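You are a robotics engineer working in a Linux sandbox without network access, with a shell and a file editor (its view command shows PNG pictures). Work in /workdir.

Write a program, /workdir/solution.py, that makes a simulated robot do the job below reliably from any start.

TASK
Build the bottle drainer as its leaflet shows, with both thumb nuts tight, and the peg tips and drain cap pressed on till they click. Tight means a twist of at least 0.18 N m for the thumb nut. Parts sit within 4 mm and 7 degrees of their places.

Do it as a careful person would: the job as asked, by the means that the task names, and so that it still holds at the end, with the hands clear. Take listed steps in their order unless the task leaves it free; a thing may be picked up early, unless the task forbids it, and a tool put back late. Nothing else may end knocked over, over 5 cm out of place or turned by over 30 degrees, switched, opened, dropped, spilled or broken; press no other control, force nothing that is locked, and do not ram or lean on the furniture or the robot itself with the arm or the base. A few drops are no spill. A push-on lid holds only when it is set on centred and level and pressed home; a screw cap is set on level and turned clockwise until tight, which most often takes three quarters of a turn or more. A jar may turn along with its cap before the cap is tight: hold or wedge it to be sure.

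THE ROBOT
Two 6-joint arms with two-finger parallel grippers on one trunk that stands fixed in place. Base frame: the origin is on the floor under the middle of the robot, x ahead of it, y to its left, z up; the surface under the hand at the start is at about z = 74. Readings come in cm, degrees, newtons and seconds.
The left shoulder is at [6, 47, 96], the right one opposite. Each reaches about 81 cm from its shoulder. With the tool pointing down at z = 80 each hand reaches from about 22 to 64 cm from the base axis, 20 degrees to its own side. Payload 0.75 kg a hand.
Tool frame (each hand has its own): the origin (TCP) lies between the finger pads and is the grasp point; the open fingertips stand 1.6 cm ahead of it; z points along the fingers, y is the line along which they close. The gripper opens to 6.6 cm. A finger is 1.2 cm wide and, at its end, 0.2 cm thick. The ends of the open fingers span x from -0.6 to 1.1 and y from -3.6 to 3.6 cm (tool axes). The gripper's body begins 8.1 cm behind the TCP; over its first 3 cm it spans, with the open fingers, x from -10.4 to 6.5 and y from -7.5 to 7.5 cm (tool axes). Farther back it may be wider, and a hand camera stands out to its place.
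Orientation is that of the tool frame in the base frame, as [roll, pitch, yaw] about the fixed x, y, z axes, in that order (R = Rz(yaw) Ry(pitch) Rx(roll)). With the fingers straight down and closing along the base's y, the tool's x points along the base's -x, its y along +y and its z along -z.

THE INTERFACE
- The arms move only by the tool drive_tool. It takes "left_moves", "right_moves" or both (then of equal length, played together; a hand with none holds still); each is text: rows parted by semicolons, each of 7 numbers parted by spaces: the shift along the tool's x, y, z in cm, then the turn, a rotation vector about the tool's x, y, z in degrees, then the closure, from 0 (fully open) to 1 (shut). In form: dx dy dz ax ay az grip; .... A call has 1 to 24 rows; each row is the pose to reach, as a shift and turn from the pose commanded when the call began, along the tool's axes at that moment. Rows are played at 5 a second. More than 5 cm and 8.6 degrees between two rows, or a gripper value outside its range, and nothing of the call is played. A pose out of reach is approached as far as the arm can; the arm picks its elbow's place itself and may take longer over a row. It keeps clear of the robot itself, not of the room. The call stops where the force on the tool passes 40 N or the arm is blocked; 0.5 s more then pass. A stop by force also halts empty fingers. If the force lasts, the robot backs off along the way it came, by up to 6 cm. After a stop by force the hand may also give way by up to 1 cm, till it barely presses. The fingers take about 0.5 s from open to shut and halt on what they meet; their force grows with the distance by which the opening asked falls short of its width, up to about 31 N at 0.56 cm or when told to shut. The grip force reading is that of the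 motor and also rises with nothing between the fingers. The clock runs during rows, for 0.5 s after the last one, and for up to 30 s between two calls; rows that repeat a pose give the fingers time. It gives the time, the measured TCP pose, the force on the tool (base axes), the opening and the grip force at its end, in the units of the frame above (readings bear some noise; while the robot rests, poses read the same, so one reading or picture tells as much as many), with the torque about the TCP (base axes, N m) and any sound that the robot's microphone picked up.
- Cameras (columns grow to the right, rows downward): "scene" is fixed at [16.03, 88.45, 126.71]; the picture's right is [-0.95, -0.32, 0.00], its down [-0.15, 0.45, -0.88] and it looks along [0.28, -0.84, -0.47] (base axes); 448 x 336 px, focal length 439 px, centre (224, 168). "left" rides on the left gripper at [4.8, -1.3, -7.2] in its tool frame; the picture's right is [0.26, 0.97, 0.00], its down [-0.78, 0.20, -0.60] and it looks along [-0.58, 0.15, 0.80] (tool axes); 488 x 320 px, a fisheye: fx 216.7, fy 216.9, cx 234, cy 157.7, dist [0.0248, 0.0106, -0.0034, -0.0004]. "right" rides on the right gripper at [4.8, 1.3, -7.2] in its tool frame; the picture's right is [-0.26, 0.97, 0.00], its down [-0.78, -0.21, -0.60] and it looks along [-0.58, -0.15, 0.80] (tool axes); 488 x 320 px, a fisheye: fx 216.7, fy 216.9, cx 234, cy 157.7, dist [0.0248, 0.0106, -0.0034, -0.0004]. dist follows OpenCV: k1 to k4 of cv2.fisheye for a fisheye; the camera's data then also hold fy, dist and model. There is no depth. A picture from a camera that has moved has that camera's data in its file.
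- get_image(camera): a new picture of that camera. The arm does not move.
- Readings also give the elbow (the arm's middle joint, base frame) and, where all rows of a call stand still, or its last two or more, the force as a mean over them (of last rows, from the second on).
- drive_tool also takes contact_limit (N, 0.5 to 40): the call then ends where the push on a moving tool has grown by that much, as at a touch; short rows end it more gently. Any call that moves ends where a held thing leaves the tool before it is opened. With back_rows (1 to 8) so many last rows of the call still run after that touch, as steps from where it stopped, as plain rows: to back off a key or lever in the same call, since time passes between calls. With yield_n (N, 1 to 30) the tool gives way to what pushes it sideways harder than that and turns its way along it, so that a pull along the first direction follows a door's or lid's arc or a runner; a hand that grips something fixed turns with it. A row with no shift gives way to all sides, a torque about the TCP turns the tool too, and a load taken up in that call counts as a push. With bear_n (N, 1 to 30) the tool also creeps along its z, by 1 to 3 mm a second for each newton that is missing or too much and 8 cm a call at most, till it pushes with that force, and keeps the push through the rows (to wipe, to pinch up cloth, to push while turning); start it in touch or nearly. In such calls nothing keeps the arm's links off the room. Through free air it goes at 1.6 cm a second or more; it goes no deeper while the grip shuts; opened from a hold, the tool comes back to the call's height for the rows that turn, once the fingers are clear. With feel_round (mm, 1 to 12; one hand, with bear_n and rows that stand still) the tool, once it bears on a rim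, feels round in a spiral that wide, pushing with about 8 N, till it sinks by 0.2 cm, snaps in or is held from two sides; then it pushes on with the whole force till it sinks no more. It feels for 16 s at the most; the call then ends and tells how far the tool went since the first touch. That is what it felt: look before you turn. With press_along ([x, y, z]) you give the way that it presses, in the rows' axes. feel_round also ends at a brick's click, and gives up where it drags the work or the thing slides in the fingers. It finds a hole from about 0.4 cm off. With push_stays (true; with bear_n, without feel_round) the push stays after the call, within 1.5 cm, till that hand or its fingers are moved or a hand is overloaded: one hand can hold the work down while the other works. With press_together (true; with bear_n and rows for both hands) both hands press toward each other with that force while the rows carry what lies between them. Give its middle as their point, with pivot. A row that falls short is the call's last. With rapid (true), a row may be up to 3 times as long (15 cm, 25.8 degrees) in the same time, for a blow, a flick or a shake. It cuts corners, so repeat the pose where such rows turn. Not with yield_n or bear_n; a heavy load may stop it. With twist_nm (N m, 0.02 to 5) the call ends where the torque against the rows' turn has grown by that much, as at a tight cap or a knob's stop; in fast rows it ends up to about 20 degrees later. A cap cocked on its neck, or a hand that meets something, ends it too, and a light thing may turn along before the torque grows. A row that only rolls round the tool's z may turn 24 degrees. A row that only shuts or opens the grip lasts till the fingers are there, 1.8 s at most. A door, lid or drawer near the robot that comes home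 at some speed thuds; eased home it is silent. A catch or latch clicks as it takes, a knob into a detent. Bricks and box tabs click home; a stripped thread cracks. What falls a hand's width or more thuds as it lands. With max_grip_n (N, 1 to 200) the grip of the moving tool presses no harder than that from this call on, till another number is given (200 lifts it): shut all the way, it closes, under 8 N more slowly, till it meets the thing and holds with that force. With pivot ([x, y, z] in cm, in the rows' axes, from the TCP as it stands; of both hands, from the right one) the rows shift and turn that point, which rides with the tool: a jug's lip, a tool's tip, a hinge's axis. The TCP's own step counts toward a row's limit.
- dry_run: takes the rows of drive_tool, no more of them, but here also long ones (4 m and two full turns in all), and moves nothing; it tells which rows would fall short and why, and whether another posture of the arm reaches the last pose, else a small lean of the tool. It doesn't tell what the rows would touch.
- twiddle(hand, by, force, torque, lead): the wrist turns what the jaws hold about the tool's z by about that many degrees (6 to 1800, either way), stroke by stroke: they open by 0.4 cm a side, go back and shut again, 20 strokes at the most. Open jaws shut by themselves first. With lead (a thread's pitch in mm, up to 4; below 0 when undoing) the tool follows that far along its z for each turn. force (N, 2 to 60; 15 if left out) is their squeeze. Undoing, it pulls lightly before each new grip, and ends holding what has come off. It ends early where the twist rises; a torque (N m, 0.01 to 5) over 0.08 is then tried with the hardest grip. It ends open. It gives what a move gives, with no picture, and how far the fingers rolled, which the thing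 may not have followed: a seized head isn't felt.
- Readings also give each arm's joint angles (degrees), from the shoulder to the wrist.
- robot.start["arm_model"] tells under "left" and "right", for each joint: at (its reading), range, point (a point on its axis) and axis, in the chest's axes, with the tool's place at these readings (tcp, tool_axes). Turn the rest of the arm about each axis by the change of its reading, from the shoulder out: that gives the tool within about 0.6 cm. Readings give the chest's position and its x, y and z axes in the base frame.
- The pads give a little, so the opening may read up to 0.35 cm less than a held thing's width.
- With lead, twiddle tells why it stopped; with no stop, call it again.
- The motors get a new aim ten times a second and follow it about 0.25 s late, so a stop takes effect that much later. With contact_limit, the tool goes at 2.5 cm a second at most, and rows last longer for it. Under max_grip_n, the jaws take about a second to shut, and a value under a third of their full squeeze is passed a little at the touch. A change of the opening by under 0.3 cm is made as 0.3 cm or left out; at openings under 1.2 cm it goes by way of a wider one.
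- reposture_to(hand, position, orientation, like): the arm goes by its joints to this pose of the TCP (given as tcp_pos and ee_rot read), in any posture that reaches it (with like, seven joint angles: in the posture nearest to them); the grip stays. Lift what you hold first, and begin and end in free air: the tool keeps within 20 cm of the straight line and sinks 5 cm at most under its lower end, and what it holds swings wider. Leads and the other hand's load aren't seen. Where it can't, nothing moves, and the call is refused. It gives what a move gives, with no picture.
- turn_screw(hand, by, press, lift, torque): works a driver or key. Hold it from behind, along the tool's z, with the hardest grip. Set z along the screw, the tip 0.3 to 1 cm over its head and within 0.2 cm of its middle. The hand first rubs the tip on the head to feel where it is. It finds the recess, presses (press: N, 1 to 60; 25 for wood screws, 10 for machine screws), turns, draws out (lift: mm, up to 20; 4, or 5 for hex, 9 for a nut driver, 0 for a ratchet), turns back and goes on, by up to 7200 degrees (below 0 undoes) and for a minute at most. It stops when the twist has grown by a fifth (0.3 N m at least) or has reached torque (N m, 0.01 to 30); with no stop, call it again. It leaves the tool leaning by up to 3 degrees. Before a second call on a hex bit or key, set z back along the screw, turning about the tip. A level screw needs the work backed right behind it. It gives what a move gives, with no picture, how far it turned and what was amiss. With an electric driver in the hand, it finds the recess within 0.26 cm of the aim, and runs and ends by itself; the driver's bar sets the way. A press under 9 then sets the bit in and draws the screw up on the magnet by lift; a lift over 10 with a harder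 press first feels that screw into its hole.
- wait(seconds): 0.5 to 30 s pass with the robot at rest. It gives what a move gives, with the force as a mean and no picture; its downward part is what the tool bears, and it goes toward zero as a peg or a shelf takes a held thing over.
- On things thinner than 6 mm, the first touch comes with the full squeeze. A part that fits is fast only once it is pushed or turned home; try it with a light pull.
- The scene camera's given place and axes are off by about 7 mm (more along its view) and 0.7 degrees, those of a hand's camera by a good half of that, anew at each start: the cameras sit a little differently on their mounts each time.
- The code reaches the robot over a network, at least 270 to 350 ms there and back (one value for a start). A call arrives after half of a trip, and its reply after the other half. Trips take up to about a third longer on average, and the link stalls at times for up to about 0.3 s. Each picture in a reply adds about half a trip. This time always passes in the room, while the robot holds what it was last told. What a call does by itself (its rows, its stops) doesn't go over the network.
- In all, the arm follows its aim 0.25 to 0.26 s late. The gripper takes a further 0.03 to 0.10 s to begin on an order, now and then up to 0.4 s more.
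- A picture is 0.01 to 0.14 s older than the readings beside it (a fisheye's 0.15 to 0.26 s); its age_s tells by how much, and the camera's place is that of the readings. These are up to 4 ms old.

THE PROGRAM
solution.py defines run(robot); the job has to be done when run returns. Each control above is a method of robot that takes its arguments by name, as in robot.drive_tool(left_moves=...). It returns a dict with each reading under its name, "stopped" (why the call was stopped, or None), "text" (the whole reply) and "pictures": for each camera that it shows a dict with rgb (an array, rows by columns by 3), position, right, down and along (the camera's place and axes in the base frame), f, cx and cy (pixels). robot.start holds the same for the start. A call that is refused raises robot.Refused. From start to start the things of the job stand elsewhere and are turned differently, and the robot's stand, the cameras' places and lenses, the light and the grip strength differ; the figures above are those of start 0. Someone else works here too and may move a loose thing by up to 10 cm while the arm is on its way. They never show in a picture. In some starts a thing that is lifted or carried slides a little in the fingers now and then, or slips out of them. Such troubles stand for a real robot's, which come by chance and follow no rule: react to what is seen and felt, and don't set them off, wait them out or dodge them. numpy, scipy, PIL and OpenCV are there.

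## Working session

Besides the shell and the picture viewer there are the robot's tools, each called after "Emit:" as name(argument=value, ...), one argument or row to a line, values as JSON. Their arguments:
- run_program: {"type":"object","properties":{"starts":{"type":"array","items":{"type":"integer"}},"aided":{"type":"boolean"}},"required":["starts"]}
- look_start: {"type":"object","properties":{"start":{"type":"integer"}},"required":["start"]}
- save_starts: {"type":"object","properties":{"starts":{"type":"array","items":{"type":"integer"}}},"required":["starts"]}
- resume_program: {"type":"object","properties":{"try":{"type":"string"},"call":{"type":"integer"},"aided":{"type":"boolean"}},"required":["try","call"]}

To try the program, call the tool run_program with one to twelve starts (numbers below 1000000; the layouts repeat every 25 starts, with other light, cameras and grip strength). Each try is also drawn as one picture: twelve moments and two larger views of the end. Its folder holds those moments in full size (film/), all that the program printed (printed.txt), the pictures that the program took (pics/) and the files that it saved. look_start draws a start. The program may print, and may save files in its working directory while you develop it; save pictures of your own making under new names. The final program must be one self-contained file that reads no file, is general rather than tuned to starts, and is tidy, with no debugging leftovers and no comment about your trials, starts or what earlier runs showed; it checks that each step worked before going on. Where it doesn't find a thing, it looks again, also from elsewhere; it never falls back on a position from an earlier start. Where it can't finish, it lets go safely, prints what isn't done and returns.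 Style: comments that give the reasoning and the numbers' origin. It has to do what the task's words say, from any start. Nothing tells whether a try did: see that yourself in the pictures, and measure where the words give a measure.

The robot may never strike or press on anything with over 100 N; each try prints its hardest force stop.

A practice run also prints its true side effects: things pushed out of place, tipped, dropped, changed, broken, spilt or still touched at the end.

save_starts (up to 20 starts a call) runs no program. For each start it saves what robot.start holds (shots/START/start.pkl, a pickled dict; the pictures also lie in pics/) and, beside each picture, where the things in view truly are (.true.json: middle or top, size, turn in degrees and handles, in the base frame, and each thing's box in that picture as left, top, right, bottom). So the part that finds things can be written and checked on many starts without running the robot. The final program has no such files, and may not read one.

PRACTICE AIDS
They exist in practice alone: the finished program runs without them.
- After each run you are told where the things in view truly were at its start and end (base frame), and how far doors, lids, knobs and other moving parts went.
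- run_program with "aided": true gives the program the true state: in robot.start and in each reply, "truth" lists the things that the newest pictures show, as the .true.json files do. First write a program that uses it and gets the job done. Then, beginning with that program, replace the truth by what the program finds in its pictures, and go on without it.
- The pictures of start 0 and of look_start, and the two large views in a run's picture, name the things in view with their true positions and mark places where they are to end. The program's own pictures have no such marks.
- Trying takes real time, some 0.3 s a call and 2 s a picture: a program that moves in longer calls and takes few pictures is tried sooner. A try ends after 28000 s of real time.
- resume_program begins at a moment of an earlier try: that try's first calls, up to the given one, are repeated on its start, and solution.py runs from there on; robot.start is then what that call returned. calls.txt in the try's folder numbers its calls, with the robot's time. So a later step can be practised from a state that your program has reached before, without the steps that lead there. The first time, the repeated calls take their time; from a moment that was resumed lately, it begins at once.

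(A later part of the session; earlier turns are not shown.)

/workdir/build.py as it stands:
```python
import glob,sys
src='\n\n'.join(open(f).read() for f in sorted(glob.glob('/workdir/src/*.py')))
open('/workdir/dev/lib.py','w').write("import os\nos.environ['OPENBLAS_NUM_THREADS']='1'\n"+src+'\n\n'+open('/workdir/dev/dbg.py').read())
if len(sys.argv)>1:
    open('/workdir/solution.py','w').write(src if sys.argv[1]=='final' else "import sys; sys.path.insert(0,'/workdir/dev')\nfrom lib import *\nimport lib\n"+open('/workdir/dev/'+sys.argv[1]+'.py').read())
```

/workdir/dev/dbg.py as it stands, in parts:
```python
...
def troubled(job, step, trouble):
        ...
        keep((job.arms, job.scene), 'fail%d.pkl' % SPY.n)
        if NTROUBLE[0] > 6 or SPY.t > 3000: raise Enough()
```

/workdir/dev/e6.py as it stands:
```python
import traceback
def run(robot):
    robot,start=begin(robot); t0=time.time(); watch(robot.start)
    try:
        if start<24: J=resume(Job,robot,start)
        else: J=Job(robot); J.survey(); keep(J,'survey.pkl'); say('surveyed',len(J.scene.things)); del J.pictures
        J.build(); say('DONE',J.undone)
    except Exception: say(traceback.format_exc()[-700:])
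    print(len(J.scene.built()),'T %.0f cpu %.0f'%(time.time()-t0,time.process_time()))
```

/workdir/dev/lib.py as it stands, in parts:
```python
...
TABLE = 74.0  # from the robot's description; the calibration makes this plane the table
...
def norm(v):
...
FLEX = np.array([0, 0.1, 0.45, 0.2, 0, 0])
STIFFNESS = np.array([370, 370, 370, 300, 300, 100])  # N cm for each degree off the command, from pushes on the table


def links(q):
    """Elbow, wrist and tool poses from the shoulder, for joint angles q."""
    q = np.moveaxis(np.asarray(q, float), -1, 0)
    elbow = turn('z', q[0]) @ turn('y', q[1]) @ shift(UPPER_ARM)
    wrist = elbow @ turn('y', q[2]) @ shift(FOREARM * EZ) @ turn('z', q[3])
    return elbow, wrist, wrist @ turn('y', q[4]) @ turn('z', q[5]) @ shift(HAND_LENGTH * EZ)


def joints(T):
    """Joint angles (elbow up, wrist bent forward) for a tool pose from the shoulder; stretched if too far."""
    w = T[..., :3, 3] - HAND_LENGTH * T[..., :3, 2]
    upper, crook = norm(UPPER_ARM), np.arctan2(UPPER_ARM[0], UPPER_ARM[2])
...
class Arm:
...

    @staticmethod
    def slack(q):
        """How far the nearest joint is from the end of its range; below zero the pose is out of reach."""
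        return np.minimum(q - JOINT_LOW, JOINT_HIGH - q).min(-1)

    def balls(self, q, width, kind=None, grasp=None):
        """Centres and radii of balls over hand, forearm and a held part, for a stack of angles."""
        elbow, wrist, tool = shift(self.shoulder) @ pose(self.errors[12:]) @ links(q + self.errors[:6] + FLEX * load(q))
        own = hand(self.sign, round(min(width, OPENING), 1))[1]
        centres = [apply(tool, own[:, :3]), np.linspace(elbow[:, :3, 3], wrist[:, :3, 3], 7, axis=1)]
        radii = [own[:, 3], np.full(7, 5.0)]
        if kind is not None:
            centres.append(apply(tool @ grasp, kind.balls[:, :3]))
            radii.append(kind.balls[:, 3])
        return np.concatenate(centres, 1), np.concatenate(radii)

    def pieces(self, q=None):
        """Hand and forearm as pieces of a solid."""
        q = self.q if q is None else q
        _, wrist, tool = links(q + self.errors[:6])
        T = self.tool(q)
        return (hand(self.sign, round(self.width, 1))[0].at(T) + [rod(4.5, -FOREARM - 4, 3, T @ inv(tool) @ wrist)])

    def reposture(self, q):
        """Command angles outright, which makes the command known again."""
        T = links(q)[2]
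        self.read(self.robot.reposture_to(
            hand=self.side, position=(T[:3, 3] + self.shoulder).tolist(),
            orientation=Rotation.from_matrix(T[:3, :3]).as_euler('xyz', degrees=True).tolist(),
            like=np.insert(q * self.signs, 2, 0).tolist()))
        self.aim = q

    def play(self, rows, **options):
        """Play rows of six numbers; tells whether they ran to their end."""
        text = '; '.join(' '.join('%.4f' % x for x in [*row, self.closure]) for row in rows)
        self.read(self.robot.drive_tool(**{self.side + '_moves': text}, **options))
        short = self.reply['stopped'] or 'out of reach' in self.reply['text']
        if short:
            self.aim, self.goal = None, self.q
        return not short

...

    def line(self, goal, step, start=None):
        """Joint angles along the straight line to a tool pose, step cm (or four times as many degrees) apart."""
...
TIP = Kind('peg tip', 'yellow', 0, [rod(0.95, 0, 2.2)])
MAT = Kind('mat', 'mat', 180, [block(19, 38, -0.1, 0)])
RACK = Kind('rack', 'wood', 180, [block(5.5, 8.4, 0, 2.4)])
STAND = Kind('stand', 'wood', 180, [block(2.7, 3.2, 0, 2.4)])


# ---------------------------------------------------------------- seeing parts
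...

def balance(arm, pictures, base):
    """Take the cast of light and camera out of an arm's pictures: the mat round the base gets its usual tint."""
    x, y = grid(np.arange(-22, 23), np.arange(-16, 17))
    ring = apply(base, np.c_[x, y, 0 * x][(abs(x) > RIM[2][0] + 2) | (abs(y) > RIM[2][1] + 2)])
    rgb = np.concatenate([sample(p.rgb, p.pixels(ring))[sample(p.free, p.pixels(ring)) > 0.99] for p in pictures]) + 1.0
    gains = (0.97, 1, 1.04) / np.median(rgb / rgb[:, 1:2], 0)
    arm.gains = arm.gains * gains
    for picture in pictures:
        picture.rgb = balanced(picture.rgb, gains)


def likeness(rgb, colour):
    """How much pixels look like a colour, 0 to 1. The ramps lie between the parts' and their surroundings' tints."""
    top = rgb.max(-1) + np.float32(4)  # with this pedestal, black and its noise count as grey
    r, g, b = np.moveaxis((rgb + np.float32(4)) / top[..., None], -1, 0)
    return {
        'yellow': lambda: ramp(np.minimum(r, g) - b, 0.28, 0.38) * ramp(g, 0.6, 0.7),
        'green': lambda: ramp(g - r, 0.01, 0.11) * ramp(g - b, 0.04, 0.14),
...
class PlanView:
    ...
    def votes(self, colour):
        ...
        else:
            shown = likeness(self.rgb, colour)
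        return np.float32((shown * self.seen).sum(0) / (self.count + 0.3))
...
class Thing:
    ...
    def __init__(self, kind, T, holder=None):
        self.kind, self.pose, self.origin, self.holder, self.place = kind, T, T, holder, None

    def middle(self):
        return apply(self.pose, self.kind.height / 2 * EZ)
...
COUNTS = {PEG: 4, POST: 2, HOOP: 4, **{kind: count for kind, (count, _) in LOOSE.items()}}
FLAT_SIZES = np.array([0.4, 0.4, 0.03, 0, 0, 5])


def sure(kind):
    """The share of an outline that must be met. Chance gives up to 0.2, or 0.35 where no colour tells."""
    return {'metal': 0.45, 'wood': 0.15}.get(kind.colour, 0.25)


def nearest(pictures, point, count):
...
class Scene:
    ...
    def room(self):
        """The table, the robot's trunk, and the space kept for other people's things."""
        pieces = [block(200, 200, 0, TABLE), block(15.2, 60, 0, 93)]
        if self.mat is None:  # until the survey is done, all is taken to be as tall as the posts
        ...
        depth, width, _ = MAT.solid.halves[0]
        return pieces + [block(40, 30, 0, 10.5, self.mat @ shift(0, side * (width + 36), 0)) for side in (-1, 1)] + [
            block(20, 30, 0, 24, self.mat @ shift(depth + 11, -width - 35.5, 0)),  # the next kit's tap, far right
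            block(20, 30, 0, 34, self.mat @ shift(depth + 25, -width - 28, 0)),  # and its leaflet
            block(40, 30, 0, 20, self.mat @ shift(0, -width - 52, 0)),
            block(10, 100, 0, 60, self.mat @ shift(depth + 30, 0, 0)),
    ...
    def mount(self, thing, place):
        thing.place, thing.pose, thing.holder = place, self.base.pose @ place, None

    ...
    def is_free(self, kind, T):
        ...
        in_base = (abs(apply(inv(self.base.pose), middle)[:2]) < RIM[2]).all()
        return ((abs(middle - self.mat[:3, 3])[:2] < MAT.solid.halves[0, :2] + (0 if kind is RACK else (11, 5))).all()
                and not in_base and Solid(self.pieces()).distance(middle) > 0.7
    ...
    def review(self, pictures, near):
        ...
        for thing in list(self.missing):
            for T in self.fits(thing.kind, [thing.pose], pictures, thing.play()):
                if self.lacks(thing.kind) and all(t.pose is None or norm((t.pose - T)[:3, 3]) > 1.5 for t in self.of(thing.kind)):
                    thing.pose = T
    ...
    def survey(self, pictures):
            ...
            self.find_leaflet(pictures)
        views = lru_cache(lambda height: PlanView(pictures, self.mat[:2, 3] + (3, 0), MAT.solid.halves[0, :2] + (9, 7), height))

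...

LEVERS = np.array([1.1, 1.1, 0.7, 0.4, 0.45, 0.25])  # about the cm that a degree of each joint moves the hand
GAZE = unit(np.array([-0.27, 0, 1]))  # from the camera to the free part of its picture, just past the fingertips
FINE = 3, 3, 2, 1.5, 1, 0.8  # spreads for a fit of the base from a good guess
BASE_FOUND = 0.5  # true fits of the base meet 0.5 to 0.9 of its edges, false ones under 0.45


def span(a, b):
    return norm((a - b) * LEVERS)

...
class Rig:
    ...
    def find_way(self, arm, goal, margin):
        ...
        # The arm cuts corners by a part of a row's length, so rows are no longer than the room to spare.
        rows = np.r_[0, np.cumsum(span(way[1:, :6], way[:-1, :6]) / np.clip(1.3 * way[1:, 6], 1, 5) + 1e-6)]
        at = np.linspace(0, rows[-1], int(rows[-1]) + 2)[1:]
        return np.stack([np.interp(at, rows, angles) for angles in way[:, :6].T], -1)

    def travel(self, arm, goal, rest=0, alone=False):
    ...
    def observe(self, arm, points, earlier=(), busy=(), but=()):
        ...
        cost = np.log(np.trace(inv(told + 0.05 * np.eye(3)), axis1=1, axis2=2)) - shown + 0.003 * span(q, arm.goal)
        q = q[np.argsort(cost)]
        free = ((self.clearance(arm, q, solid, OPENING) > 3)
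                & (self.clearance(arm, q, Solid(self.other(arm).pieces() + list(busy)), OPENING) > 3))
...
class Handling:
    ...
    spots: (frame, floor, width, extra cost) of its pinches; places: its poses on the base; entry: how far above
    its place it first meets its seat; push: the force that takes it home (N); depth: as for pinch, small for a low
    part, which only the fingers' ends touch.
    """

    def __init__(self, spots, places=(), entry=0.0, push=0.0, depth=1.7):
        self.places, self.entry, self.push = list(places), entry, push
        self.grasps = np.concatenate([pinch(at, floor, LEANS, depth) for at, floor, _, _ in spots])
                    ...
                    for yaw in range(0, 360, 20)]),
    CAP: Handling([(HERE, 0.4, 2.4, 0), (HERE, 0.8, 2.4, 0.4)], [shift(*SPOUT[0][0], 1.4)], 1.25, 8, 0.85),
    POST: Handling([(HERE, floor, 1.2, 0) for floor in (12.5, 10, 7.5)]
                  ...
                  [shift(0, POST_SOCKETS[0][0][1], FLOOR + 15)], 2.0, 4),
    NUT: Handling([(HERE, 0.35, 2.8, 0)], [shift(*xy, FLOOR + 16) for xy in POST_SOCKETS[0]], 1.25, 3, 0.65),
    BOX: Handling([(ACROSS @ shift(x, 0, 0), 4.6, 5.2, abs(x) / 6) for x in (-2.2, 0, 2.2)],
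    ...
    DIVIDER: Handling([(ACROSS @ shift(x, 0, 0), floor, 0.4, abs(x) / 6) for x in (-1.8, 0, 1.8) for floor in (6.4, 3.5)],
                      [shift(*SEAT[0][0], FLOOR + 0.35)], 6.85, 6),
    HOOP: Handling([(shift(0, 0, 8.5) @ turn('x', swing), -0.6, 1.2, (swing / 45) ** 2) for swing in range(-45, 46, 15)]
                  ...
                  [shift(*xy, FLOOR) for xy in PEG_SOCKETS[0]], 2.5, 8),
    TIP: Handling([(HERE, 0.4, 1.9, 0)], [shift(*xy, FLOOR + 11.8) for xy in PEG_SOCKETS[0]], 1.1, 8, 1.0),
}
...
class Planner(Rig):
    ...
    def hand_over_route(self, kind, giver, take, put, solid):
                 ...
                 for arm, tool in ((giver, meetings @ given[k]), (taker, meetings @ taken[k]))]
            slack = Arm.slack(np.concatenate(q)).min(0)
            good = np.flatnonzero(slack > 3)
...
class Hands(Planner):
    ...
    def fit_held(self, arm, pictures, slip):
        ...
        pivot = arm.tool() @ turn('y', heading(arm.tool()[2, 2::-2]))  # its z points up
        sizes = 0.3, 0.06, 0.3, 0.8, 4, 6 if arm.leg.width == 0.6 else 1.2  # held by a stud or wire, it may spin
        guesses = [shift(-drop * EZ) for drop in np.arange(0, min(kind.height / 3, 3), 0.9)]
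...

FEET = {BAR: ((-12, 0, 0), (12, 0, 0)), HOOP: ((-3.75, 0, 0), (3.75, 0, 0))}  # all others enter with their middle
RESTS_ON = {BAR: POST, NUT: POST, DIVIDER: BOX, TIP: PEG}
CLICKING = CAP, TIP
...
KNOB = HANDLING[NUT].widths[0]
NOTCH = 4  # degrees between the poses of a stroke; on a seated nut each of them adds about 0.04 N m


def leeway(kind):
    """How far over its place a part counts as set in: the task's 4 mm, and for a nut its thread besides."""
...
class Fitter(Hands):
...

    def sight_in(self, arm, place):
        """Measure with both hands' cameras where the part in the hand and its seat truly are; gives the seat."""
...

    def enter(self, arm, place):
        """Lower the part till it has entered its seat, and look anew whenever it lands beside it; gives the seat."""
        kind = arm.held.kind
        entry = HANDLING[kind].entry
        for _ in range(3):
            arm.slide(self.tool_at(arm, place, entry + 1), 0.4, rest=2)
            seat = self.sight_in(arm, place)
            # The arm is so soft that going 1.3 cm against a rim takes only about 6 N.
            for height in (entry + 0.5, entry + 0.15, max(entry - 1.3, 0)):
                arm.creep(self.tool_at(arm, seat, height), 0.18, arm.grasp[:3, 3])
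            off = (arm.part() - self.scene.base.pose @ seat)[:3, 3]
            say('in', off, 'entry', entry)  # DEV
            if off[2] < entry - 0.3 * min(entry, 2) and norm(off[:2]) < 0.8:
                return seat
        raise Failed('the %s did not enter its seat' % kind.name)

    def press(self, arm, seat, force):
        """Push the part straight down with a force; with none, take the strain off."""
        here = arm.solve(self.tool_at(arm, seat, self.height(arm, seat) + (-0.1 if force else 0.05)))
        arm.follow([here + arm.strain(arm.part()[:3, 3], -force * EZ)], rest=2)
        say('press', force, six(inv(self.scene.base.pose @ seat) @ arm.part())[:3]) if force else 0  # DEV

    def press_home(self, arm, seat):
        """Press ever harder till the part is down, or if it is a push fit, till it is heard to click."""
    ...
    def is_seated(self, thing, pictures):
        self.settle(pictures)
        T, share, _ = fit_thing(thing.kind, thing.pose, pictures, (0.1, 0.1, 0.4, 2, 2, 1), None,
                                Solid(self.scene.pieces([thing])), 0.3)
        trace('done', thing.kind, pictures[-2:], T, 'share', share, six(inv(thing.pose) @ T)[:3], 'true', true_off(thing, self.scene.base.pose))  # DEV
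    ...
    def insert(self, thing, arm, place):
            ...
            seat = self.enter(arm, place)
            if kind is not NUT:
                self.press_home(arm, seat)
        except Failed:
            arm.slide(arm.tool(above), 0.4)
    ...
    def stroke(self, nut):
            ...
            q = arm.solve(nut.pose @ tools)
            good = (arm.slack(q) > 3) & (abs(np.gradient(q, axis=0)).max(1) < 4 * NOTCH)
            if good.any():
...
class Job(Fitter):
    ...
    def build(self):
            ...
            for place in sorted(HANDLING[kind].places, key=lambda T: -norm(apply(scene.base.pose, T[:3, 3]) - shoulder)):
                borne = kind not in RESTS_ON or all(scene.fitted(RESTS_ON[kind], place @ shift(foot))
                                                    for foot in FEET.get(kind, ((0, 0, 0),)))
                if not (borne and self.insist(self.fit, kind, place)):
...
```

```bash
cd /workdir; cat > /tmp/p.py <<'E'
from ed import *
# trunk in the reach
redef('b','slack','''
    def slack(self, q):
        """How far the nearest joint is from the end of its range; below zero the pose is out of reach.

        So is a pose with the hand, as the motors read it, within 1.3 cm of the trunk: the robot does not go there.
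        """
        balls = hand(self.sign, OPENING)[1]
        balls = balls[balls[:, 3] > 1.5]
        gap = TRUNK.distance(apply(links(q)[2], balls[:, :3]) + self.shoulder, 4.0, balls[:, 3]).min(-1)
        return np.minimum(np.minimum(q - JOINT_LOW, JOINT_HIGH - q).min(-1), 20 * (gap - 1.3))
''')
sub('i',"Arm.slack(np.concatenate(q)).min(0)","np.minimum(giver.slack(q[0]), taker.slack(q[1])).min(0)")
sub('e',"STAND = Kind('stand', 'wood', 180, [block(2.7, 3.2, 0, 2.4)])\n","STAND = Kind('stand', 'wood', 180, [block(2.7, 3.2, 0, 2.4)])\nTRUNK = Solid([block(15.2, 60, 0, 93)])\n")
sub('g',"[block(200, 200, 0, TABLE), block(15.2, 60, 0, 93)]","[block(200, 200, 0, TABLE)] + TRUNK.pieces")
sub('b','''    def line(self, goal''','''    def glide(self, path, rest=0):
        """Follow joint angles at an even, low speed of the joints: a hurried arm strays by a cm and more."""
        path = np.array([self.goal, *path])
        self.follow(spaced(path, span(path[1:], path[:-1]) / 2.05), rest)

    def line(self, goal''')
sub('h','''LEVERS = np.array([1.1, 1.1, 0.7, 0.4, 0.45, 0.25])  # about the cm that a degree of each joint moves the hand
''','')
redef('h','span','')
sub('h',"under 0.45\n\n\n\n","under 0.45\n\n\n")
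sub('b','''from pushes on the table
''','''from pushes on the table
LEVERS = np.array([1.1, 1.1, 0.7, 0.4, 0.45, 0.25])  # about the cm that a degree of each joint moves the hand


def span(a, b):
    return norm((a - b) * LEVERS)


def spaced(path, rows):
    """One set of angles for each row along a path, given how many rows each of its stretches should take."""
    rows = np.r_[0, np.cumsum(rows + 1e-6)]
    at = np.linspace(0, rows[-1], int(rows[-1]) + 2)[1:]
    return np.stack([np.interp(at, rows, angles) for angles in path.T], -1)
''')
sub('h','''        rows = np.r_[0, np.cumsum(span(way[1:, :6], way[:-1, :6]) / np.clip(1.3 * way[1:, 6], 1, 5) + 1e-6)]
        at = np.linspace(0, rows[-1], int(rows[-1]) + 2)[1:]
        return np.stack([np.interp(at, rows, angles) for angles in way[:, :6].T], -1)
''','''        return spaced(way[:, :6], span(way[1:, :6], way[:-1, :6]) / np.clip(1.3 * way[1:, 6], 1, 5))
''')
sub('h','''        q = q[np.argsort(cost)]
''','''        cost += sum(ramp(norm(eyes - picture.camera[:3, 3]), 8, 0) for picture in earlier)
        q = q[np.argsort(cost + 0.3 * self.whim * self.dice.random(len(q)))]
''')
# thresholds
redef('g','sure','''
def sure(kind):
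    """The share of an outline that must be met. Chance gives up to 0.25, or 0.35 where no colour tells."""
    return {'metal': 0.45, 'dark': 0.35, 'wood': 0.15}.get(kind.colour, 0.27)
''')
sub('g',"kind, T, T, holder, None\n","kind, T, T, holder, None\n        self.turned = 0  # how far a nut has been turned on its stud\n")
sub('g',"thing.place, thing.pose, thing.holder = place, self.base.pose @ place, None","thing.place, thing.pose, thing.holder, thing.turned = place, self.base.pose @ place, None, 0")
sub('j',"sizes = 0.3, 0.06, 0.3,","sizes = 0.3, 0.2, 0.3,")
sub('i',"1.25, 3, 0.65)","1.05, 3, 0.65)")
sub('k','''FEET = {BAR: ((-12, 0, 0), (12, 0, 0)), HOOP: ((-3.75, 0, 0), (3.75, 0, 0))}  # all others enter with their middle
''','')
sub('k','''def leeway(kind):''','''def feet(kind):
    """The points with which a part enters its seat."""
    return np.outer({BAR: (-12, 12), HOOP: (-3.75, 3.75)}.get(kind, 0), EX)


def leeway(kind):''')
sub('k','''NOTCH = 4''','''THREAD = 6 * 360 + 20  # a nut is down after six turns of 1 mm, and 20 degrees more give the twist asked for
NOTCH = 4''')
sub('l','''all(scene.fitted(RESTS_ON[kind], place @ shift(foot))
                                                    for foot in FEET.get(kind, ((0, 0, 0),)))''','''len(self.bearers(kind, place)) == len(feet(kind))''')
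redef('k','sight_in','''
    def bearers(self, kind, place):
        return [thing for foot in feet(kind) for thing in self.scene.fitted(RESTS_ON.get(kind), place @ shift(foot))]

    def anchor(self, picture, arm, place):
        """Whether a picture shows where a seat is: by the base, or by the parts that bear the seat.

        These have play in their own sockets, so the camera's pose is changed till they appear just in their places.
        """
        kind, goal, sighted = arm.held.kind, self.scene.base.pose @ place, picture.share > 0.42
        if not (bearers := self.bearers(kind, place)):
            return sighted
        seat = Kind('seat', RESTS_ON[kind].colour, 360,
                    [piece for thing in bearers for piece in thing.kind.solid.at(inv(goal) @ thing.pose)])
        cover, size = Solid(self.scene.pieces(bearers) + kind.solid.at(arm.part())), 0.12 if sighted else 0.3
        T, share, _ = fit_thing(seat, goal, [picture], (size, size, size / 2, 0.4, 0.4, 0.4), None, cover, 0.3)
        picture.note = '%.2f:%.2f' % (share, norm((T - goal)[:3, 3]))  # DEV
        if share > sure(seat):
            picture.camera = goal @ inv(T) @ picture.camera
        return sighted or share > sure(seat)

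    def sight_in(self, arm, place):
        """Measure with both hands' cameras how the part in the hand stands to its seat, and take that as its grasp."""
        kind, own, others = arm.held.kind, self.snap(arm), []
        if not self.anchor(own, arm, place):  # then it tells only how the part lies in the fingers
            T, share = self.fit_held(arm, [own], 1.0)[:2]
            arm.grasp, own = inv(arm.tool()) @ T if share > sure(kind) else arm.grasp, None
        busy = arm.pieces(arm.solve(self.tool_at(arm, place, 0)))
        points = np.concatenate([apply(shift(-depth * EZ) @ arm.part(), feet(kind)) for depth in (0.4, 0.8)])
        pictures = [own] if own else []
        for _ in range(3):
            pictures.append(self.observe(self.other(arm), points, pictures, busy, but=[arm.held]))
            self.settle(pictures)
            anchored = [picture for picture in pictures if self.anchor(picture, arm, place)]
            T, share, doubt, pivot = self.fit_held(arm, anchored, 0.3)
            lever = (apply(pivot @ NUDGES @ inv(pivot) @ T, feet(kind)) - apply(T, feet(kind)))[..., :2] / 1e-3
            unsure = np.sqrt(np.einsum('ifk,ij,jfk->f', lever, doubt, lever).max())
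            trace('sight', kind, pictures, T, *[p.note for p in pictures if hasattr(p, 'note')], len(anchored), 'share', share, 'unsure %.3f' % unsure, 'off', six(inv(pivot) @ T @ inv(arm.part()) @ pivot))  # DEV
            if len(anchored) > 1 and share > sure(kind) and unsure < 0.05 * len(anchored):
                break
        if not anchored:
            raise Failed('the seat of the %s was not seen' % kind.name)
        arm.grasp = inv(arm.tool()) @ T
''')
sub('k',"kind, own, others = arm.held.kind, self.snap(arm), []\n        if not self.anchor(own, arm, place):","kind, pictures = arm.held.kind, [self.snap(arm)]\n        if not self.anchor(pictures[0], arm, place):")
sub('k','''self.fit_held(arm, [own], 1.0)[:2]
            arm.grasp, own = inv(arm.tool()) @ T if share > sure(kind) else arm.grasp, None
''','''self.fit_held(arm, [pictures.pop()], 1.0)[:2]
            arm.grasp = inv(arm.tool()) @ T if share > sure(kind) else arm.grasp
''')
sub('k',"        pictures = [own] if own else []\n","")
redef('k','enter','''
    def enter(self, arm, place):
        """Lower the part till it has entered its seat, and look anew whenever it lands beside it; gives the seat."""
        kind = arm.held.kind
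        entry = HANDLING[kind].entry
        for scatter in (0, 0, 0.15, 0.2):  # the same views would repeat an error of theirs, so later aims scatter
            arm.slide(self.tool_at(arm, place, entry + 1), 0.4, rest=2)
            self.sight_in(arm, place)
            seat = shift(apply(turn('z', self.dice.uniform(0, 360)), scatter * EX)) @ place
            q = arm.solve(self.tool_at(arm, seat, np.array([[0], [entry + 0.5]])))
            if arm.slack(q).min() < -4 or self.clearance(arm, q, self.obstacles(), arm.width).min() < -0.4:
                raise Failed('the %s has shifted too far in the fingers' % kind.name)
            # The arm is so soft that going 1.3 cm against a rim takes only about 6 N.
            offs = []  # DEV
            for height in (entry + 0.55, entry + 0.25, max(entry - 1.3, 0)):
                arm.creep(self.tool_at(arm, seat, height), 0.18, arm.grasp[:3, 3])
                offs.append((arm.part() - self.scene.base.pose @ seat)[:3, 3] - entry * EZ)  # DEV
            off = (arm.part() - self.scene.base.pose @ seat)[:3, 3]
            say('in', off, 'entry', entry, *offs[:2])  # DEV
            if off[2] < entry - 0.3 * min(entry, 2) and norm(off[:2]) < 0.8:
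                return seat
        raise Failed('the %s did not enter its seat' % kind.name)
''')
redef('k','press_home','''
    def click_on(self, arm, seat):
        """Press a push fit ever harder, a little past the 24 N that the stiffest takes, till it is heard to click."""
        for force in range(8, 29, 4):
            self.press(arm, seat, force)
            if arm.clicks:
                break
        self.press(arm, seat, 0)
        if not arm.clicks:
            raise Failed('the %s did not click' % arm.held.kind.name)

    def push_in(self, arm, seat):
        """Push a part to the bottom of its seat. If the hand cants it there, opening the fingers sets it straight."""
        arm.creep(self.tool_at(arm, seat, 0), 0.25, arm.grasp[:3, 3])
        self.press(arm, seat, 7)
        if self.height(arm, seat) > 0.15:
            self.press(arm, seat, 0)
            arm.jaws(arm.leg.width + AJAR)
            arm.jaws(0)
            if arm.width > arm.leg.width - 0.4:
                self.press(arm, seat, 14)
        self.press(arm, seat, 0)
''')
sub('k','''            if kind is not NUT:
                self.press_home(arm, seat)
''','''            if kind in CLICKING:
                self.click_on(arm, seat)
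            elif kind is not NUT:
                self.push_in(arm, seat)
''')
sub('i',"push: the force that takes it home (N); depth: as for pinch, small for a low\n    part, which only the fingers' ends touch.","depth: as for pinch, small for a low part, which only the fingers' ends touch.")
sub('i',"entry=0.0, push=0.0, depth=1.7","entry=0.0, depth=1.7")
sub('i',"self.places, self.entry, self.push = list(places), entry, push","self.places, self.entry = list(places), entry")
for a,b in (("1.25, 8, 0.85","1.25, 0.85"),("3.4, 8)","3.4)"),("2.0, 4)","2.0)"),("1.05, 3, 0.65","1.05, 0.65"),("1.3, 8)","1.3)"),("6.85, 6)","6.85)"),("1.7, 6)","1.7)"),("2.5, 8)","2.5)"),("1.1, 8, 1.0","1.1, 1.0")): sub('i',a,b)
redef('k','tighten','''
    @staticmethod
    def twist_along(arm, q, idle, needed, stride):
        """Make a stroke, or as much of it as leads to two readings in a row of the needed twist; gives the notches made.

        The joints' friction reads as up to 0.25 N m, but it is much the same in every stroke. So the idle readings
        tell what to take off: those of a first stroke with open fingers, and all in which the nut ran freely.
        """
        k, twists = 0, [0]
        while k < len(q) - 1 and min(twists[-2:]) < needed:
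            stride = int(np.clip((needed + 0.04 - twists[-1]) / 0.04, 1, min(2 * stride, 6, len(q) - 1 - k)))
            arm.glide(q[k + 1:k + stride + 1])
            k += stride
            reading = arm.work(q[k - 1], q[k]) / np.radians(NOTCH)
            twists.append(reading - np.median([value for at, value in idle if abs(at - k) < 6]) if arm.closure == 1 else 0)
            if twists[-1] < 0.06:
                idle.append((k, reading))
        say('twists', np.array(twists[1:]), arm.width)  # DEV
        return k, min(twists[-2:]) >= needed

    def tighten(self, nut):
        """Turn a nut down stroke by stroke, looking at it before each.

        A leaning hand also pushes the nut sideways, which can read like a twist. So the twist counts only once the
        whole thread has been run down, or when it has stopped five strokes in a row near their start.
        """
        arm, tools = self.stroke(nut)
        self.last_place = planned_at = nut.pose[:3, 3]
        self.travel(self.other(arm), self.home(self.other(arm)))
        arm.jaws(KNOB + WIDE, rows=0)
        over = self.stand_off(arm, shift(0.5 * EZ) @ nut.pose @ tools[0], self.obstacles(), KNOB + WIDE)
        self.travel(arm, arm.solve(over), rest=2)
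        idle, stalls, off = [], 0, np.zeros(2)
        while nut.turned < THREAD + 900:
            self.base_touched()
            picture = self.snap(arm)
            guess = shift(*off, max(THREAD - nut.turned, 0) / 3600) @ nut.pose
            T, share, _ = fit_thing(NUT, guess, [picture], (0.3, 0.3, 0.1, 0, 0, 0), slip=0.5)
            trace('nut', NUT, [picture], T, share, (T - nut.pose)[:3, 3], nut.turned, nut.pose[:2, 3])  # DEV
            if share < sure(NUT) and not nut.turned:
                self.confirm(nut)
            if share < sure(NUT) or norm(T[:2, 3] - planned_at[:2]) > 1.5:
                raise Failed('the thumb nut is not where it was')
            off = (T - nut.pose)[:2, 3]
            down = shift(*off, 0) @ nut.pose  # the hand aims at the seated nut, and so leans on it lightly
            if not idle:
                arm.slide(shift(1.5 * EZ) @ T @ tools[0], 0.7, rest=1)
            arm.creep((T + down) / 2 @ tools[0], 0.3)
            if idle:
                arm.grip(NUT, KNOB)
            needed = TWIST if nut.turned < THREAD + 150 else 0.2  # weak fingers may slip short of the margin
            k, stalled = self.twist_along(arm, arm.solve(down @ tools), idle, needed, 1 if stalls else 3)
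            nut.turned += NOTCH * k * (arm.closure == 1)
            stalls = stalled * (1 + stalls * (NOTCH * k < 45))
            if stalls >= (1 if nut.turned >= THREAD else 5):
                say('TIGHT', nut.turned, stalls)  # DEV
                arm.grasp = inv(tools[k])
                self.base_touched()
                return self.let_go(arm, nut)
            arm.jaws(KNOB + AJAR)
            arm.glide(arm.solve(shift(0.3 * EZ) @ down @ tools[k::-1]), rest=2)
        raise Failed('the thumb nut did not get tight')
''')
sub('k',"good = (arm.slack(q) > 3) & (abs(np.gradient(q, axis=0)).max(1) < 4 * NOTCH)","good = (arm.slack(q) > 4) & (abs(np.gradient(q, axis=0)).max(1) < 3 * NOTCH)")
E
PYTHONPATH=. python /tmp/p.py; python build.py; cat > t25.py <<'E'
import sys,glob; sys.path.insert(0,'dev')
import lib
from lib import *
f0=lib.fit_thing
for s in map(int,sys.argv[1:]):
    if s<24: pics,old=survey_pics(s)
    else: J=pickle.load(open(f'runs/014_start{s}/survey.pkl','rb')); pics,old=J.pictures,J.scene
    for a in {p.arm for p in pics}: a.gains=np.ones(3); balance(a,[p for p in pics if p.arm is a],old.base.pose); print(a.gains,end=' ')
    def f(kind,T,*a,**k):
        r=f0(kind,T,*a,**k); d=lambda T: min([norm((T-o.pose)[:3,3]) for o in old.of(kind)]+[99])
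        if kind in(RACK,DIVIDER,BOX) or r[1]<.4 and d(r[0])<1: print('%s %.1f>%.1f %.2f|'%(kind.name[-4:],d(T),d(r[0]),r[1]),end=' ')
        return r
    lib.fit_thing=f; sc=Scene(); sc.move_base(old.base.pose); sc.survey(pics); print([k.name for k in ORDER if sc.lacks(k)])
E
python t25.py 1 11 36 | W=1200 ./lg.sh
```

```text
[.9 1. 1.22] [.91 1. 1.21] rack 4.3>4.1 .14| rack .2>.2 .28| rack 4.2>4.2 .08| rack 6.0>6.0 .15| rack 4.0>4.2 .08| rack 4.2>4.3 .11| rack 4.0>4.1 .13| rack 4.2>4.2 .12| rack 1.2>.8 .06| rack 10.3>10.5 .31| rack 7.4>7.3 .07| rack 4.8>3.6 .07| rack 26.7>26.4 .07| rack 7.4>6.5 .06| rack 7.2>7.2 .28| rack 9.2>8.8 .18| rack 13.0>12.8 .11| rack 14.2>14.3 .03| box 1.5>1.4 .31| box 54.9>54.8 .03| box 18.0>17.9 .06| box 9.1>8.9 .05| box 2.0>.0 .44| box 2.8>1.5 .22| box .1>.0 .41| box 1.9>.0 .41| ider .2>.1 .30| ['saucer hoop']
[.84 1. 1.33] [.93 1. 1.2] rack 4.5>4.2 .26| rack .3>.1 .50| rack 4.3>4.3 .14| rack 6.2>6.0 .18| rack 4.1>4.3 .14| rack 4.1>4.1 .29| rack 4.1>4.2 .25| rack 4.1>4.1 .27| rack 2.6>2.5 .07| rack 11.0>10.8 .12| rack 9.1>8.9 .09| rack 3.4>2.5 .11| rack 7.4>7.8 .19| rack 9.3>9.6 .23| rack 12.9>12.8 .12| rack 7.3>7.2 .14| rack 12.9>13.5 .09| rack 7.4>7.3 .15| box 2.8>1.8 .13| box 14.1>13.4 .05| box 8.0>7.5 .08| box 6.0>6.0 .08| box .7>.1 .31| box 2.7>2.7 .13| box 1.8>1.4 .12| box 3.2>3.2 .10| ider .2>.4 .31| ider 69.3>69.5 .01| tip .0>.1 .28| ['saucer hoop']
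[.87 1. 1.24] [1. 1. 1.1] rack 4.2>4.1 .21| rack .2>.0 .49| rack 4.2>4.1 .18| rack 6.0>6.1 .25| rack 4.1>4.2 .18| rack 4.1>4.2 .27| rack 4.1>4.1 .21| rack 4.1>4.1 .22| rack 1.8>1.5 .01| rack 10.5>8.9 .09| rack 8.7>7.4 .06| rack 9.5>9.7 .20| rack 7.5>7.4 .10| rack 3.4>3.6 .06| rack 12.8>11.8 .11| rack 7.3>5.8 .26| rack 12.9>13.4 .08| rack 7.4>8.0 .11| box 3.5>3.8 .09| box 6.7>5.8 .10| box 13.9>12.8 .06| box 5.7>6.5 .06| box 6.7>5.8 .09| box 4.7>3.9 .08| box 7.1>6.5 .07| box 5.2>7.2 .08| ider .2>.5 .21| ['cutlery box', 'divider', 'saucer hoop']
```

```bash
cd /workdir; cat > /tmp/p.py <<'E'
from ed import *
redef('f','balance','''
def balance(arm, pictures, base):
    """Take the cast of light and camera out of an arm's pictures.

    The commonest tint beside the base is the mat's, and it is made that of the mat in average light.
    """
    spots = np.stack(grid(np.arange(-17, 10), np.arange(-30, 31), 0), -1) + base[:3, 3]
    spots = spots[BASE.solid.distance(apply(inv(base), spots)) > 2]
    rgb = np.concatenate([sample(p.rgb, p.pixels(spots))[sample(p.free, p.pixels(spots)) > 0.99] for p in pictures]) + 1.0
    rgb = rgb[(rgb.min(1) > 30) & (rgb.max(1) < 250)]
    warmth, levels = np.log(rgb[:, 0] / rgb[:, 2]), np.arange(-0.6, 0.6, 0.02)
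    rgb = rgb[max((abs(warmth - level) < 0.05 for level in levels), key=np.sum)]
    gains = (0.97, 1, 1.04) / np.median(rgb / rgb[:, 1:2], 0)
    arm.gains = arm.gains * gains
    for picture in pictures:
        picture.rgb = balanced(picture.rgb, gains)
''')
sub('./t22.py',"old.base.pose)\n    sc=","old.base.pose); print(a.gains[::2],end='')\n    sc=")
E
PYTHONPATH=. python /tmp/p.py; python build.py; (python t22.py 0 > /tmp/a0 & python t22.py 1 > /tmp/a1; wait); cat /tmp/a0 /tmp/a1 | sed 's/np.float64//g; s/ 24 24 \[\]//g; s/ leaf 0\.[0-9]//g' | W=5000 ./lg.sh
```

```text
[.94 1.04][1. 1.]0 mat .3; [1. 1.][.96 1.01]2 mat .6; [1.01 .97][1.02 .95]4 mat 1.2; [1.04 .97][.96 1.03]6 mat .9; [1. 1.][1.08 .95]8 mat .0; [1. 1.01][1.01 1.03]10 mat .0; [1.01 .96][1.01 .96]12 mat .9; [.94 1.04][.97 1.03]14 mat .3; [.99 .99][1. .98]16 mat .0; [1.04 .99][1. 1.01]18 mat 2.1; [.98 .97][1.06 .93]20 mat 1.5; [1.02 .99][.98 1.01]22 24 24 [((1.0), 'rack')] mat .0; [1. 1.03][.98 1.06]35 mat 1.2; [1.04 .95][1. .97]37 mat .6; [.99 1.01][1.01 1.]39 24 24 [((.6), 'divider'), ((.6), 'stand')] mat .3; [.96 1.04][.87 1.09]41 mat 3.0; [1.01 1.01][.88 1.09]43 23 24 [(99, 'cutlery box')] mat .0; [.95 1.03][.94 1.04]45 mat .0; [1. 1.01][1.01 1.02]1 mat .0; [.99 1.01][.96 1.03]3 mat .9; [1. 1.02][1. 1.01]5 mat .0; [.95 1.1][.99 1.07]7 mat .3; [.97 .99][.96 1.]9 mat .0; [.97 1.07][.96 1.05]11 mat .3; [.94 1.1][.94 1.09]13 mat 2.1; [.97 .99][.99 .98]15 mat .0; [.96 1.07][.99 1.07]17 mat .6; [.96 1.03][1.06 .97]19 24 24 [((.5), 'divider'), ((.5), 'stand')] mat .0; [.98 1.06][.95 1.06]21 mat .0; [.99 .98][1.01 .96]23 24 24 [((1.0), 'rack')] mat 1.5; [1.05 .98][1.03 .97]36 24 24 [((.8), 'rack')] mat 2.4; [.97 1.03][.98 1.]38 mat .0; [.97 1.07][1.03 1.01]40 mat .0; [1.04 .99][1. 1.01]42 mat .3; [1.02 .98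][.98 .99]44 mat .0; [1.01 1.01][.99 1.01]46 mat .3; 
```

```bash
cd /workdir; cat > t26.py <<'E'
import sys,glob; sys.path.insert(0,'dev')
from lib import *
ims=[]
for s in map(int,sys.argv[1:]):
    if s<24: pics,old=survey_pics(s)
    else: J=pickle.load(open(f'runs/014_start{s}/survey.pkl','rb')); pics,old=J.pictures,J.scene
    for a in {p.arm for p in pics}: a.gains=np.ones(3); balance(a,[p for p in pics if p.arm is a],old.base.pose)
    view=PlanView(pics,old.base.pose[:2,3]-(6,0),(34,54),0); mat=view.matches('mat',MAT.solid,[0],1)[0][1]
    print(s,(old.mat-old.base.pose)[:2,3],(mat-old.base.pose)[:2,3])
    im=np.uint8(np.nan_to_num(np.nanmedian(np.where(view.seen[...,None],view.rgb.astype(np.float32),np.nan),0))); im=gam(im)
    for T,c in ((old.mat,(255,0,0)),(mat,(0,255,0))):
        a,b=[np.int32((T[:2,3]+k*np.array([19,38])-view.corner)/.3)[::-1] for k in(-1,1)]; cv2.rectangle(im,tuple(map(int,a)),tuple(map(int,b)),c,1)
    ims.append(im[::-1,::-1])
wr('a.png',tile(ims,4))
E
python t26.py 16 41 11 36 13 38 18 43 2>/dev/null
```

```text
16 [-5.2 -0.6] [-5.2 -0.6]
41 [-5.2 -1.8] [-4.9  1.2]
11 [-8.2  2.1] [-8.2  2.4]
36 [-8.2  0. ] [-8.2  2.4]
13 [-8.2  2.4] [-7.9  0.3]
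38 [-7.9  0.3] [-7.9  0.3]
18 [-4.3 -0.9] [-4.3  1.2]
43 [-4.3  1.2] [-4.3  1.2]
```

View /workdir/v/a.png

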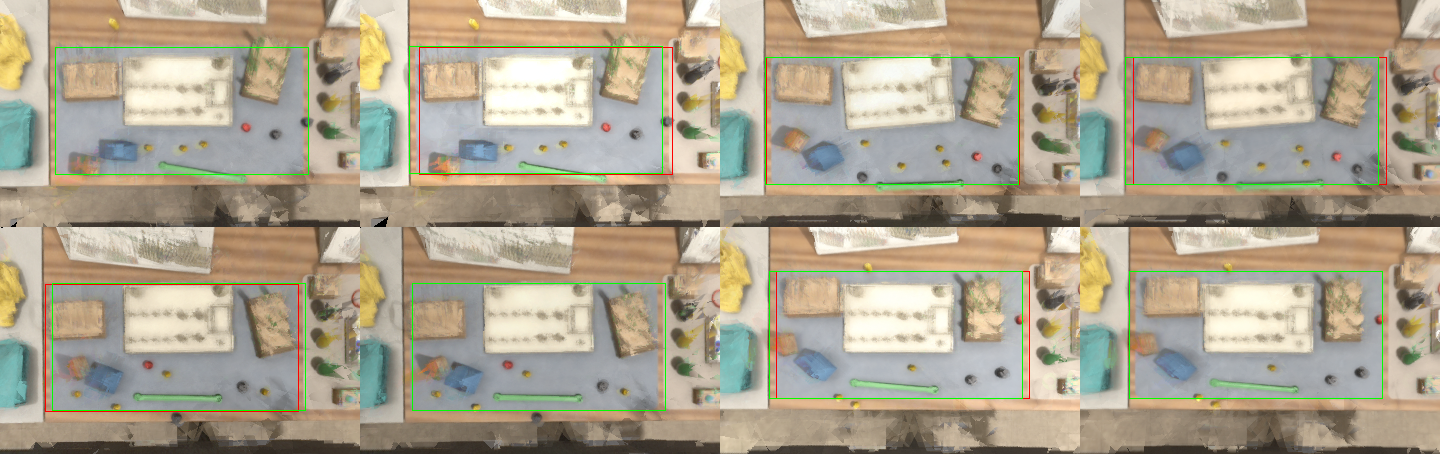

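```bash
cd /workdir; cat > /tmp/p.py <<'E'
from ed import *
sub('e',"block(19, 38, -0.1, 0)","block(19, 37, -0.1, 0)")
sub('g',"(width + 36)","(width + 37)"); sub('g',"-width - 35.5","-width - 36.5"); sub('g',"-width - 28","-width - 29"); sub('g',"-width - 52","-width - 53")
sub('g',"else (11, 5)","else (11, 6)"); sub('g',"+ (9, 7), height","+ (9, 8), height")
sub('f',"shown = likeness(self.rgb, colour)","shown = [likeness(rgb, colour) for rgb in self.rgb]")
sub('g',"""            for T in self.fits(thing.kind, [thing.pose], pictures, thing.play()):
""","""            seats = [self.base.pose @ place for place in HANDLING[thing.kind].places if not self.fitted(thing.kind, place)]
            for T in (self.fits(thing.kind, [thing.pose], pictures, thing.play())
                      or self.fits(thing.kind, seats, pictures, SEATED_SIZES)):  # it may have slipped into its seat
""")
sub('g',"FLAT_SIZES = np.array([0.4, 0.4, 0.03, 0, 0, 5])\n","FLAT_SIZES, SEATED_SIZES = np.array([0.4, 0.4, 0.03, 0, 0, 5]), np.array([0.1, 0.1, 0.4, 2, 2, 1])\n")
sub('k',"pictures, (0.1, 0.1, 0.4, 2, 2, 1), None,\n                                Solid","pictures, SEATED_SIZES, None, Solid")
sub('dev/e6.py',"'T %.0f cpu %.0f'%(time.time()-t0,time.process_time())","'T %.0f cpu %.0f mem %d'%(time.time()-t0,time.process_time(),__import__('resource').getrusage(0).ru_maxrss//1024)")
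sub('dev/dbg.py',"SPY.t > 3000","SPY.t > 3600")
E
PYTHONPATH=. python /tmp/p.py; python build.py e6; cat t3.py; timeout 550 python t3.py "[8]" 2>&1 | tail -12 | cut -c1-300
```

```text
# offline run of the job's planning, with ways, on the saved surveys
import sys; sys.path.insert(0,'dev')
import lib,traceback
from lib import *
lib.say=lib.print=lambda *a: None
class Dry(Job):
    def snap(s,arm,searching=False): 
        p=Picture.__new__(Picture); p.camera=arm.tool()@arm.eye(); p.share=1; return p
    def settle(s,p): pass
    def sight_in(s,arm,place):
        kind=arm.held.kind; feet=FEET.get(kind,((0,0,0),))
        s.observe(s.other(arm),np.concatenate([apply(shift(-d*EZ)@arm.part(),feet) for d in (.4,.8)]),[s.snap(arm)],arm.pieces(arm.solve(s.tool_at(arm,place,0))),but=[arm.held]); return place
    def press_home(s,arm,seat): arm.slide(s.tool_at(arm,seat,0))
    def look_again(s,near): pass
    def stroke(s,nut):
        arm,tools=Job.stroke(s,nut); out.append('r%s%d/%d'%(arm.side[0],4*len(tools),between(tools[0,:3,2],-EZ))); arm.w=2.7; arm.n=0; return arm,tools
    def take(s,thing,leg,giver=None):
        leg.arm.w=leg.width-.1; out.append({BASE:'|B'}.get(thing.kind,'' if thing.kind is s.kind else '|'+thing.kind.name.split()[-1][:3]+' ')+'>'*bool(giver)+legs_text([leg])+('_' if leg.end[2,3]<74.1 else '')+(str(leg.end[:2,3].round()) if thing.kind is BASE else '')); s.kind=thing.kind
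        Job.take(s,thing,leg,giver)
    def insist(s,step,*a):
        def f(*a):
            try: step(*a)
            except Failed as e:
                if not s.whim: out.append('**%s %s**'%(e,[f.name for f in traceback.extract_tb(e.__traceback__)[1:]])); keep((s.arms,s.scene),'v/fail%d.pkl'%layout)
                raise
        return Job.insist(s,f,*a)
def follow(a,path,rest=0):
    if a.slack(np.array(path)).min()<-2.5: raise Failed('slack %.0f'%a.slack(np.array(path)).min())
    a.q=a.goal=path[-1]
def jaws(a,w,rows=2): a.closure=float(np.clip(1-w/OPENING,0,1)); a.width=min(w or a.w,6.6)
def work(a,*q): a.n+=a.closure==1; return (a.n>20)*1.
Arm.work=work; Arm.follow=follow; Arm.jaws=jaws; Arm.play=lambda *a:None; Arm.strain=lambda *a:0
lib.fit_thing=lambda kind,T,*a,**k:(T,1,np.eye(6)*1e-4); lib.trace=lib.true_off=lambda *a:None
for s in eval(sys.argv[1]):
    arms,S,st,sc=pickle.load(open(f'v/survey{s}.pkl','rb')); t0=time.process_time(); layout=s
    P=Dry.__new__(Dry); P.arms=arms; P.scene=sc; P.stands=st; P.whim=0; P.dice=np.random.default_rng(1); P.kind=None; P.undone=[]; P.robot=type('R',(),{'Refused':ZeroDivisionError}); sc.missing=[]
    for t in sc.things: t.origin=t.pose
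    for a in arms: a.goal=a.q=P.home(a); a.held=a.grasp=None; a.closure=0
    out=['%d: %s %d'%(s,sc.base.pose[:2,3].round(),heading(sc.base.pose[:3,0]))]
    try: P.build()
    except Failed as e: out.append('GAVE UP')
    out+=P.undone
    print(' '.join(out).replace('.',''),'%.0fs'%(time.process_time()-t0),flush=True)
  File "/workdir/dev/lib.py", line 2021, in fit
    self.insert(thing, leg.arm, place @ inv(goal) @ leg.end)
    ~~~~~~~~~~~^^^^^^^^^^^^^^^^^^^^^^^^^^^^^^^^^^^^^^^^^^^^^
  File "/workdir/dev/lib.py", line 1826, in insert
    seat = self.enter(arm, place)
  File "/workdir/dev/lib.py", line 1755, in enter
    self.sight_in(arm, place)
    ~~~~~~~~~~~~~^^^^^^^^^^^^
  File "/workdir/t3.py", line 11, in sight_in
    kind=arm.held.kind; feet=FEET.get(kind,((0,0,0),))
                             ^^^^
NameError: name 'FEET' is not defined
```

```bash
cd /workdir; python - <<'E'
import re
s=open('t3.py').read()
a=s.index("    def sight_in"); b=s.index("    def look_again")
s=s[:a]+s[b:]
s=s.replace("s.kind=thing.kind\n","s.kind=thing.kind\n").replace("    for t in sc.things: t.origin=t.pose\n","    for t in sc.things: t.origin=t.pose\n    sc.mat=sc.mat.copy()\n")
open('t3.py','w').write(s)
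E
(timeout 560 python t3.py "[22,0,2,4,6]" > /tmp/a0 2>&1 & timeout 560 python t3.py "[23,1,3,5,8]" > /tmp/a1 2>&1; wait); tail -n 8 /tmp/a0 /tmp/a1 | cut -c1-420
```

```text
==> /tmp/a0 <==
22: [49 10] -89 |cap R5 **the drain cap did not click ['fit', 'insert', 'click_on']** R0 R15 R10 |tip L25_ |pos R45 >L55 R45 |bar L35 |nut R10_ L10 rl172/5 R35 rr92/45 |box L35 |div L40 |hoo L5 L5 L0 L10 |peg R40 R30 R30 R20 |tip L20 **the peg tip did not click ['fit', 'insert', 'click_on']** L30 L20 L20 L10 **the peg tip did not click ['fit', 'insert', 'click_on']** L15 L10 L5 L10 **the peg tip did not click ['fit',
0: [50  7] 94 |cap L5_ |tip L5_ |nut L10_ |BL10_[42  5] |cap L5 **the drain cap did not click ['fit', 'insert', 'click_on']** L10 L15 L10 |pos R45 R20 |bar L0 |nut L10 rl300/0 R10 rr300/0 |box L15 |div L5 |hoo L30 L30 L16 L16 |peg R45 R35 R35 R25 |tip L10 **the peg tip did not click ['fit', 'insert', 'click_on']** L10 L20 L10 L5 **the peg tip did not click ['fit', 'insert', 'click_on']** L0 L15 L10 L5 **the peg tip d
2: [58  8] -89 |tip L5_ R20_ L5_ |BL15_[50  7] |cap R0 **the drain cap did not click ['fit', 'insert', 'click_on']** R5 R0 R5 |pos R45 >L55 R40 |bar L40 |nut L15 rl156/30 R5_ R35 rr96/45 |box L45 |div L55 |hoo L5 L5 L10 L29 |peg R35 R30 R25 R15 |tip L25 **the peg tip did not click ['fit', 'insert', 'click_on']** L25 L35 L25 L15 **the peg tip did not click ['fit', 'insert', 'click_on']** L30 L15 L30 L15 **the peg tip 
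4: [59  6] -90 |tip L5_ |nut R10_ R20_ |BL20_[50  3] |cap R5 **the drain cap did not click ['fit', 'insert', 'click_on']** R5 R20 R5 |pos R45 >L55 R30 |bar L45 |nut R25 rr120/45 R5_ L20 rl144/40 |box L50 >R30 |div L50 >R20 |hoo L10 L5 L5 L18 |peg R30 R20 R20 R15 |tip R20 **the peg tip did not click ['fit', 'insert', 'click_on']** L35 R20 L40 L20 **the peg tip did not click ['fit', 'insert', 'click_on']** L25 L35 L35 
6: [49 14] -87 |tip L10_ |nut L5_ L5_ |BL5_[39 11] |cap R10 **the drain cap did not click ['fit', 'insert', 'click_on']** R25 L30 R25 |pos R45 >L55 R25 |bar L15 |nut L25 rr128/35 L0 rl300/0 |box L15 |div L15 |hoo L10 L0 L0 L0 |peg R30 R20 R20 R10 |tip L10 **the peg tip did not click ['fit', 'insert', 'click_on']** L20 L20 L25 R10 **the peg tip did not click ['fit', 'insert', 'click_on']** L10 L15 L30 L10 **the peg ti

==> /tmp/a1 <==
23: [54 -5] -89 |BR10_[50 -4] |cap R25 **the drain cap did not click ['fit', 'insert', 'click_on']** R25 R0 R5 |pos R45 >L55 R15 |bar R45 |nut R10_ L30 rl116/45 R20 rr136/25 |box L20 >R50 |div L50 >R20 |hoo L21 L16 L10 L5 |peg R15 R10 R5 R5 |tip R10 **the peg tip did not click ['fit', 'insert', 'click_on']** R10 R20 R5 R5 **the peg tip did not click ['fit', 'insert', 'click_on']** R5 R5 R30 R15 **the peg tip did not 
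1: [57  7] -88 |tip R10_ |nut R5_ |BL15_[48  6] |cap R5 **the drain cap did not click ['fit', 'insert', 'click_on']** R0 R10 R15 |pos R45 >L55 R35 |bar L35 |nut R15_ L15 rl172/15 R30 rr112/45 |box L45 |div L30 >R40 |hoo L5 L5 L5 L16 |peg R30 R25 R20 R15 |tip R25 **the peg tip did not click ['fit', 'insert', 'click_on']** L20 L20 R25 L15 **the peg tip did not click ['fit', 'insert', 'click_on']** L15 L15 L30 R15 **the
3: [63 -6] -84 |tip L10_ |nut R5_ R5_ |BR20_[51 -7] |cap R5 **the drain cap did not click ['fit', 'insert', 'click_on']** R15 R10 R25 |pos R45 >L55 R15 |bar L20 >R55 |nut L45 rl100/45 R20 rr144/40 |box L25 >R50 |div L60 >R10 |hoo L29 L21 L18 L36 |peg R15 R10 R5 R0 |tip R10 **the peg tip did not click ['fit', 'insert', 'click_on']** R5 R20 R25 R5 **the peg tip did not click ['fit', 'insert', 'click_on']** R5 R0 R15 R1
5: [58  5] -95 |cap L10_ |tip L5_ L5_ R5_ |nut R5_ |BL15_[46  3] |cap L20 **the drain cap did not click ['fit', 'insert', 'click_on']** L30 L25 L25 |pos R45 >L55 R25 |bar L45 |nut R5_ L15 rl156/30 R15 rr140/25 |box L35 >R40 |div L55 |hoo L5 L5 L5 L16 |peg R20 R15 R15 R10 |tip R15 **the peg tip did not click ['fit', 'insert', 'click_on']** R20 R15 R10 L15 **the peg tip did not click ['fit', 'insert', 'click_on']** L25
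8: [58  3] 98 |tip R5_ L5_ |nut R5_ |BL25_[45  1] |cap L30 **the drain cap did not click ['fit', 'insert', 'click_on']** L35 L35_ L5 L0 |pos R35 R25 |bar L10 |nut R30 rl300/0 R0 rr300/0 |box L15 |div L5 |hoo L70s >R0 L45 L30 L30 |peg R40 R30 R30 R20 |tip L20 **the peg tip did not click ['fit', 'insert', 'click_on']** L20 L25 L35 L10 **the peg tip did not click ['fit', 'insert', 'click_on']** L20 L10 L10 L10 **the peg
```

```bash
cd /workdir; sed -i 's/Arm.strain=lambda \*a:0/Arm.strain=lambda a,*r:setattr(a,"clicks",1) or 0/' t3.py; python build.py e6
```

```text
(no output)
```

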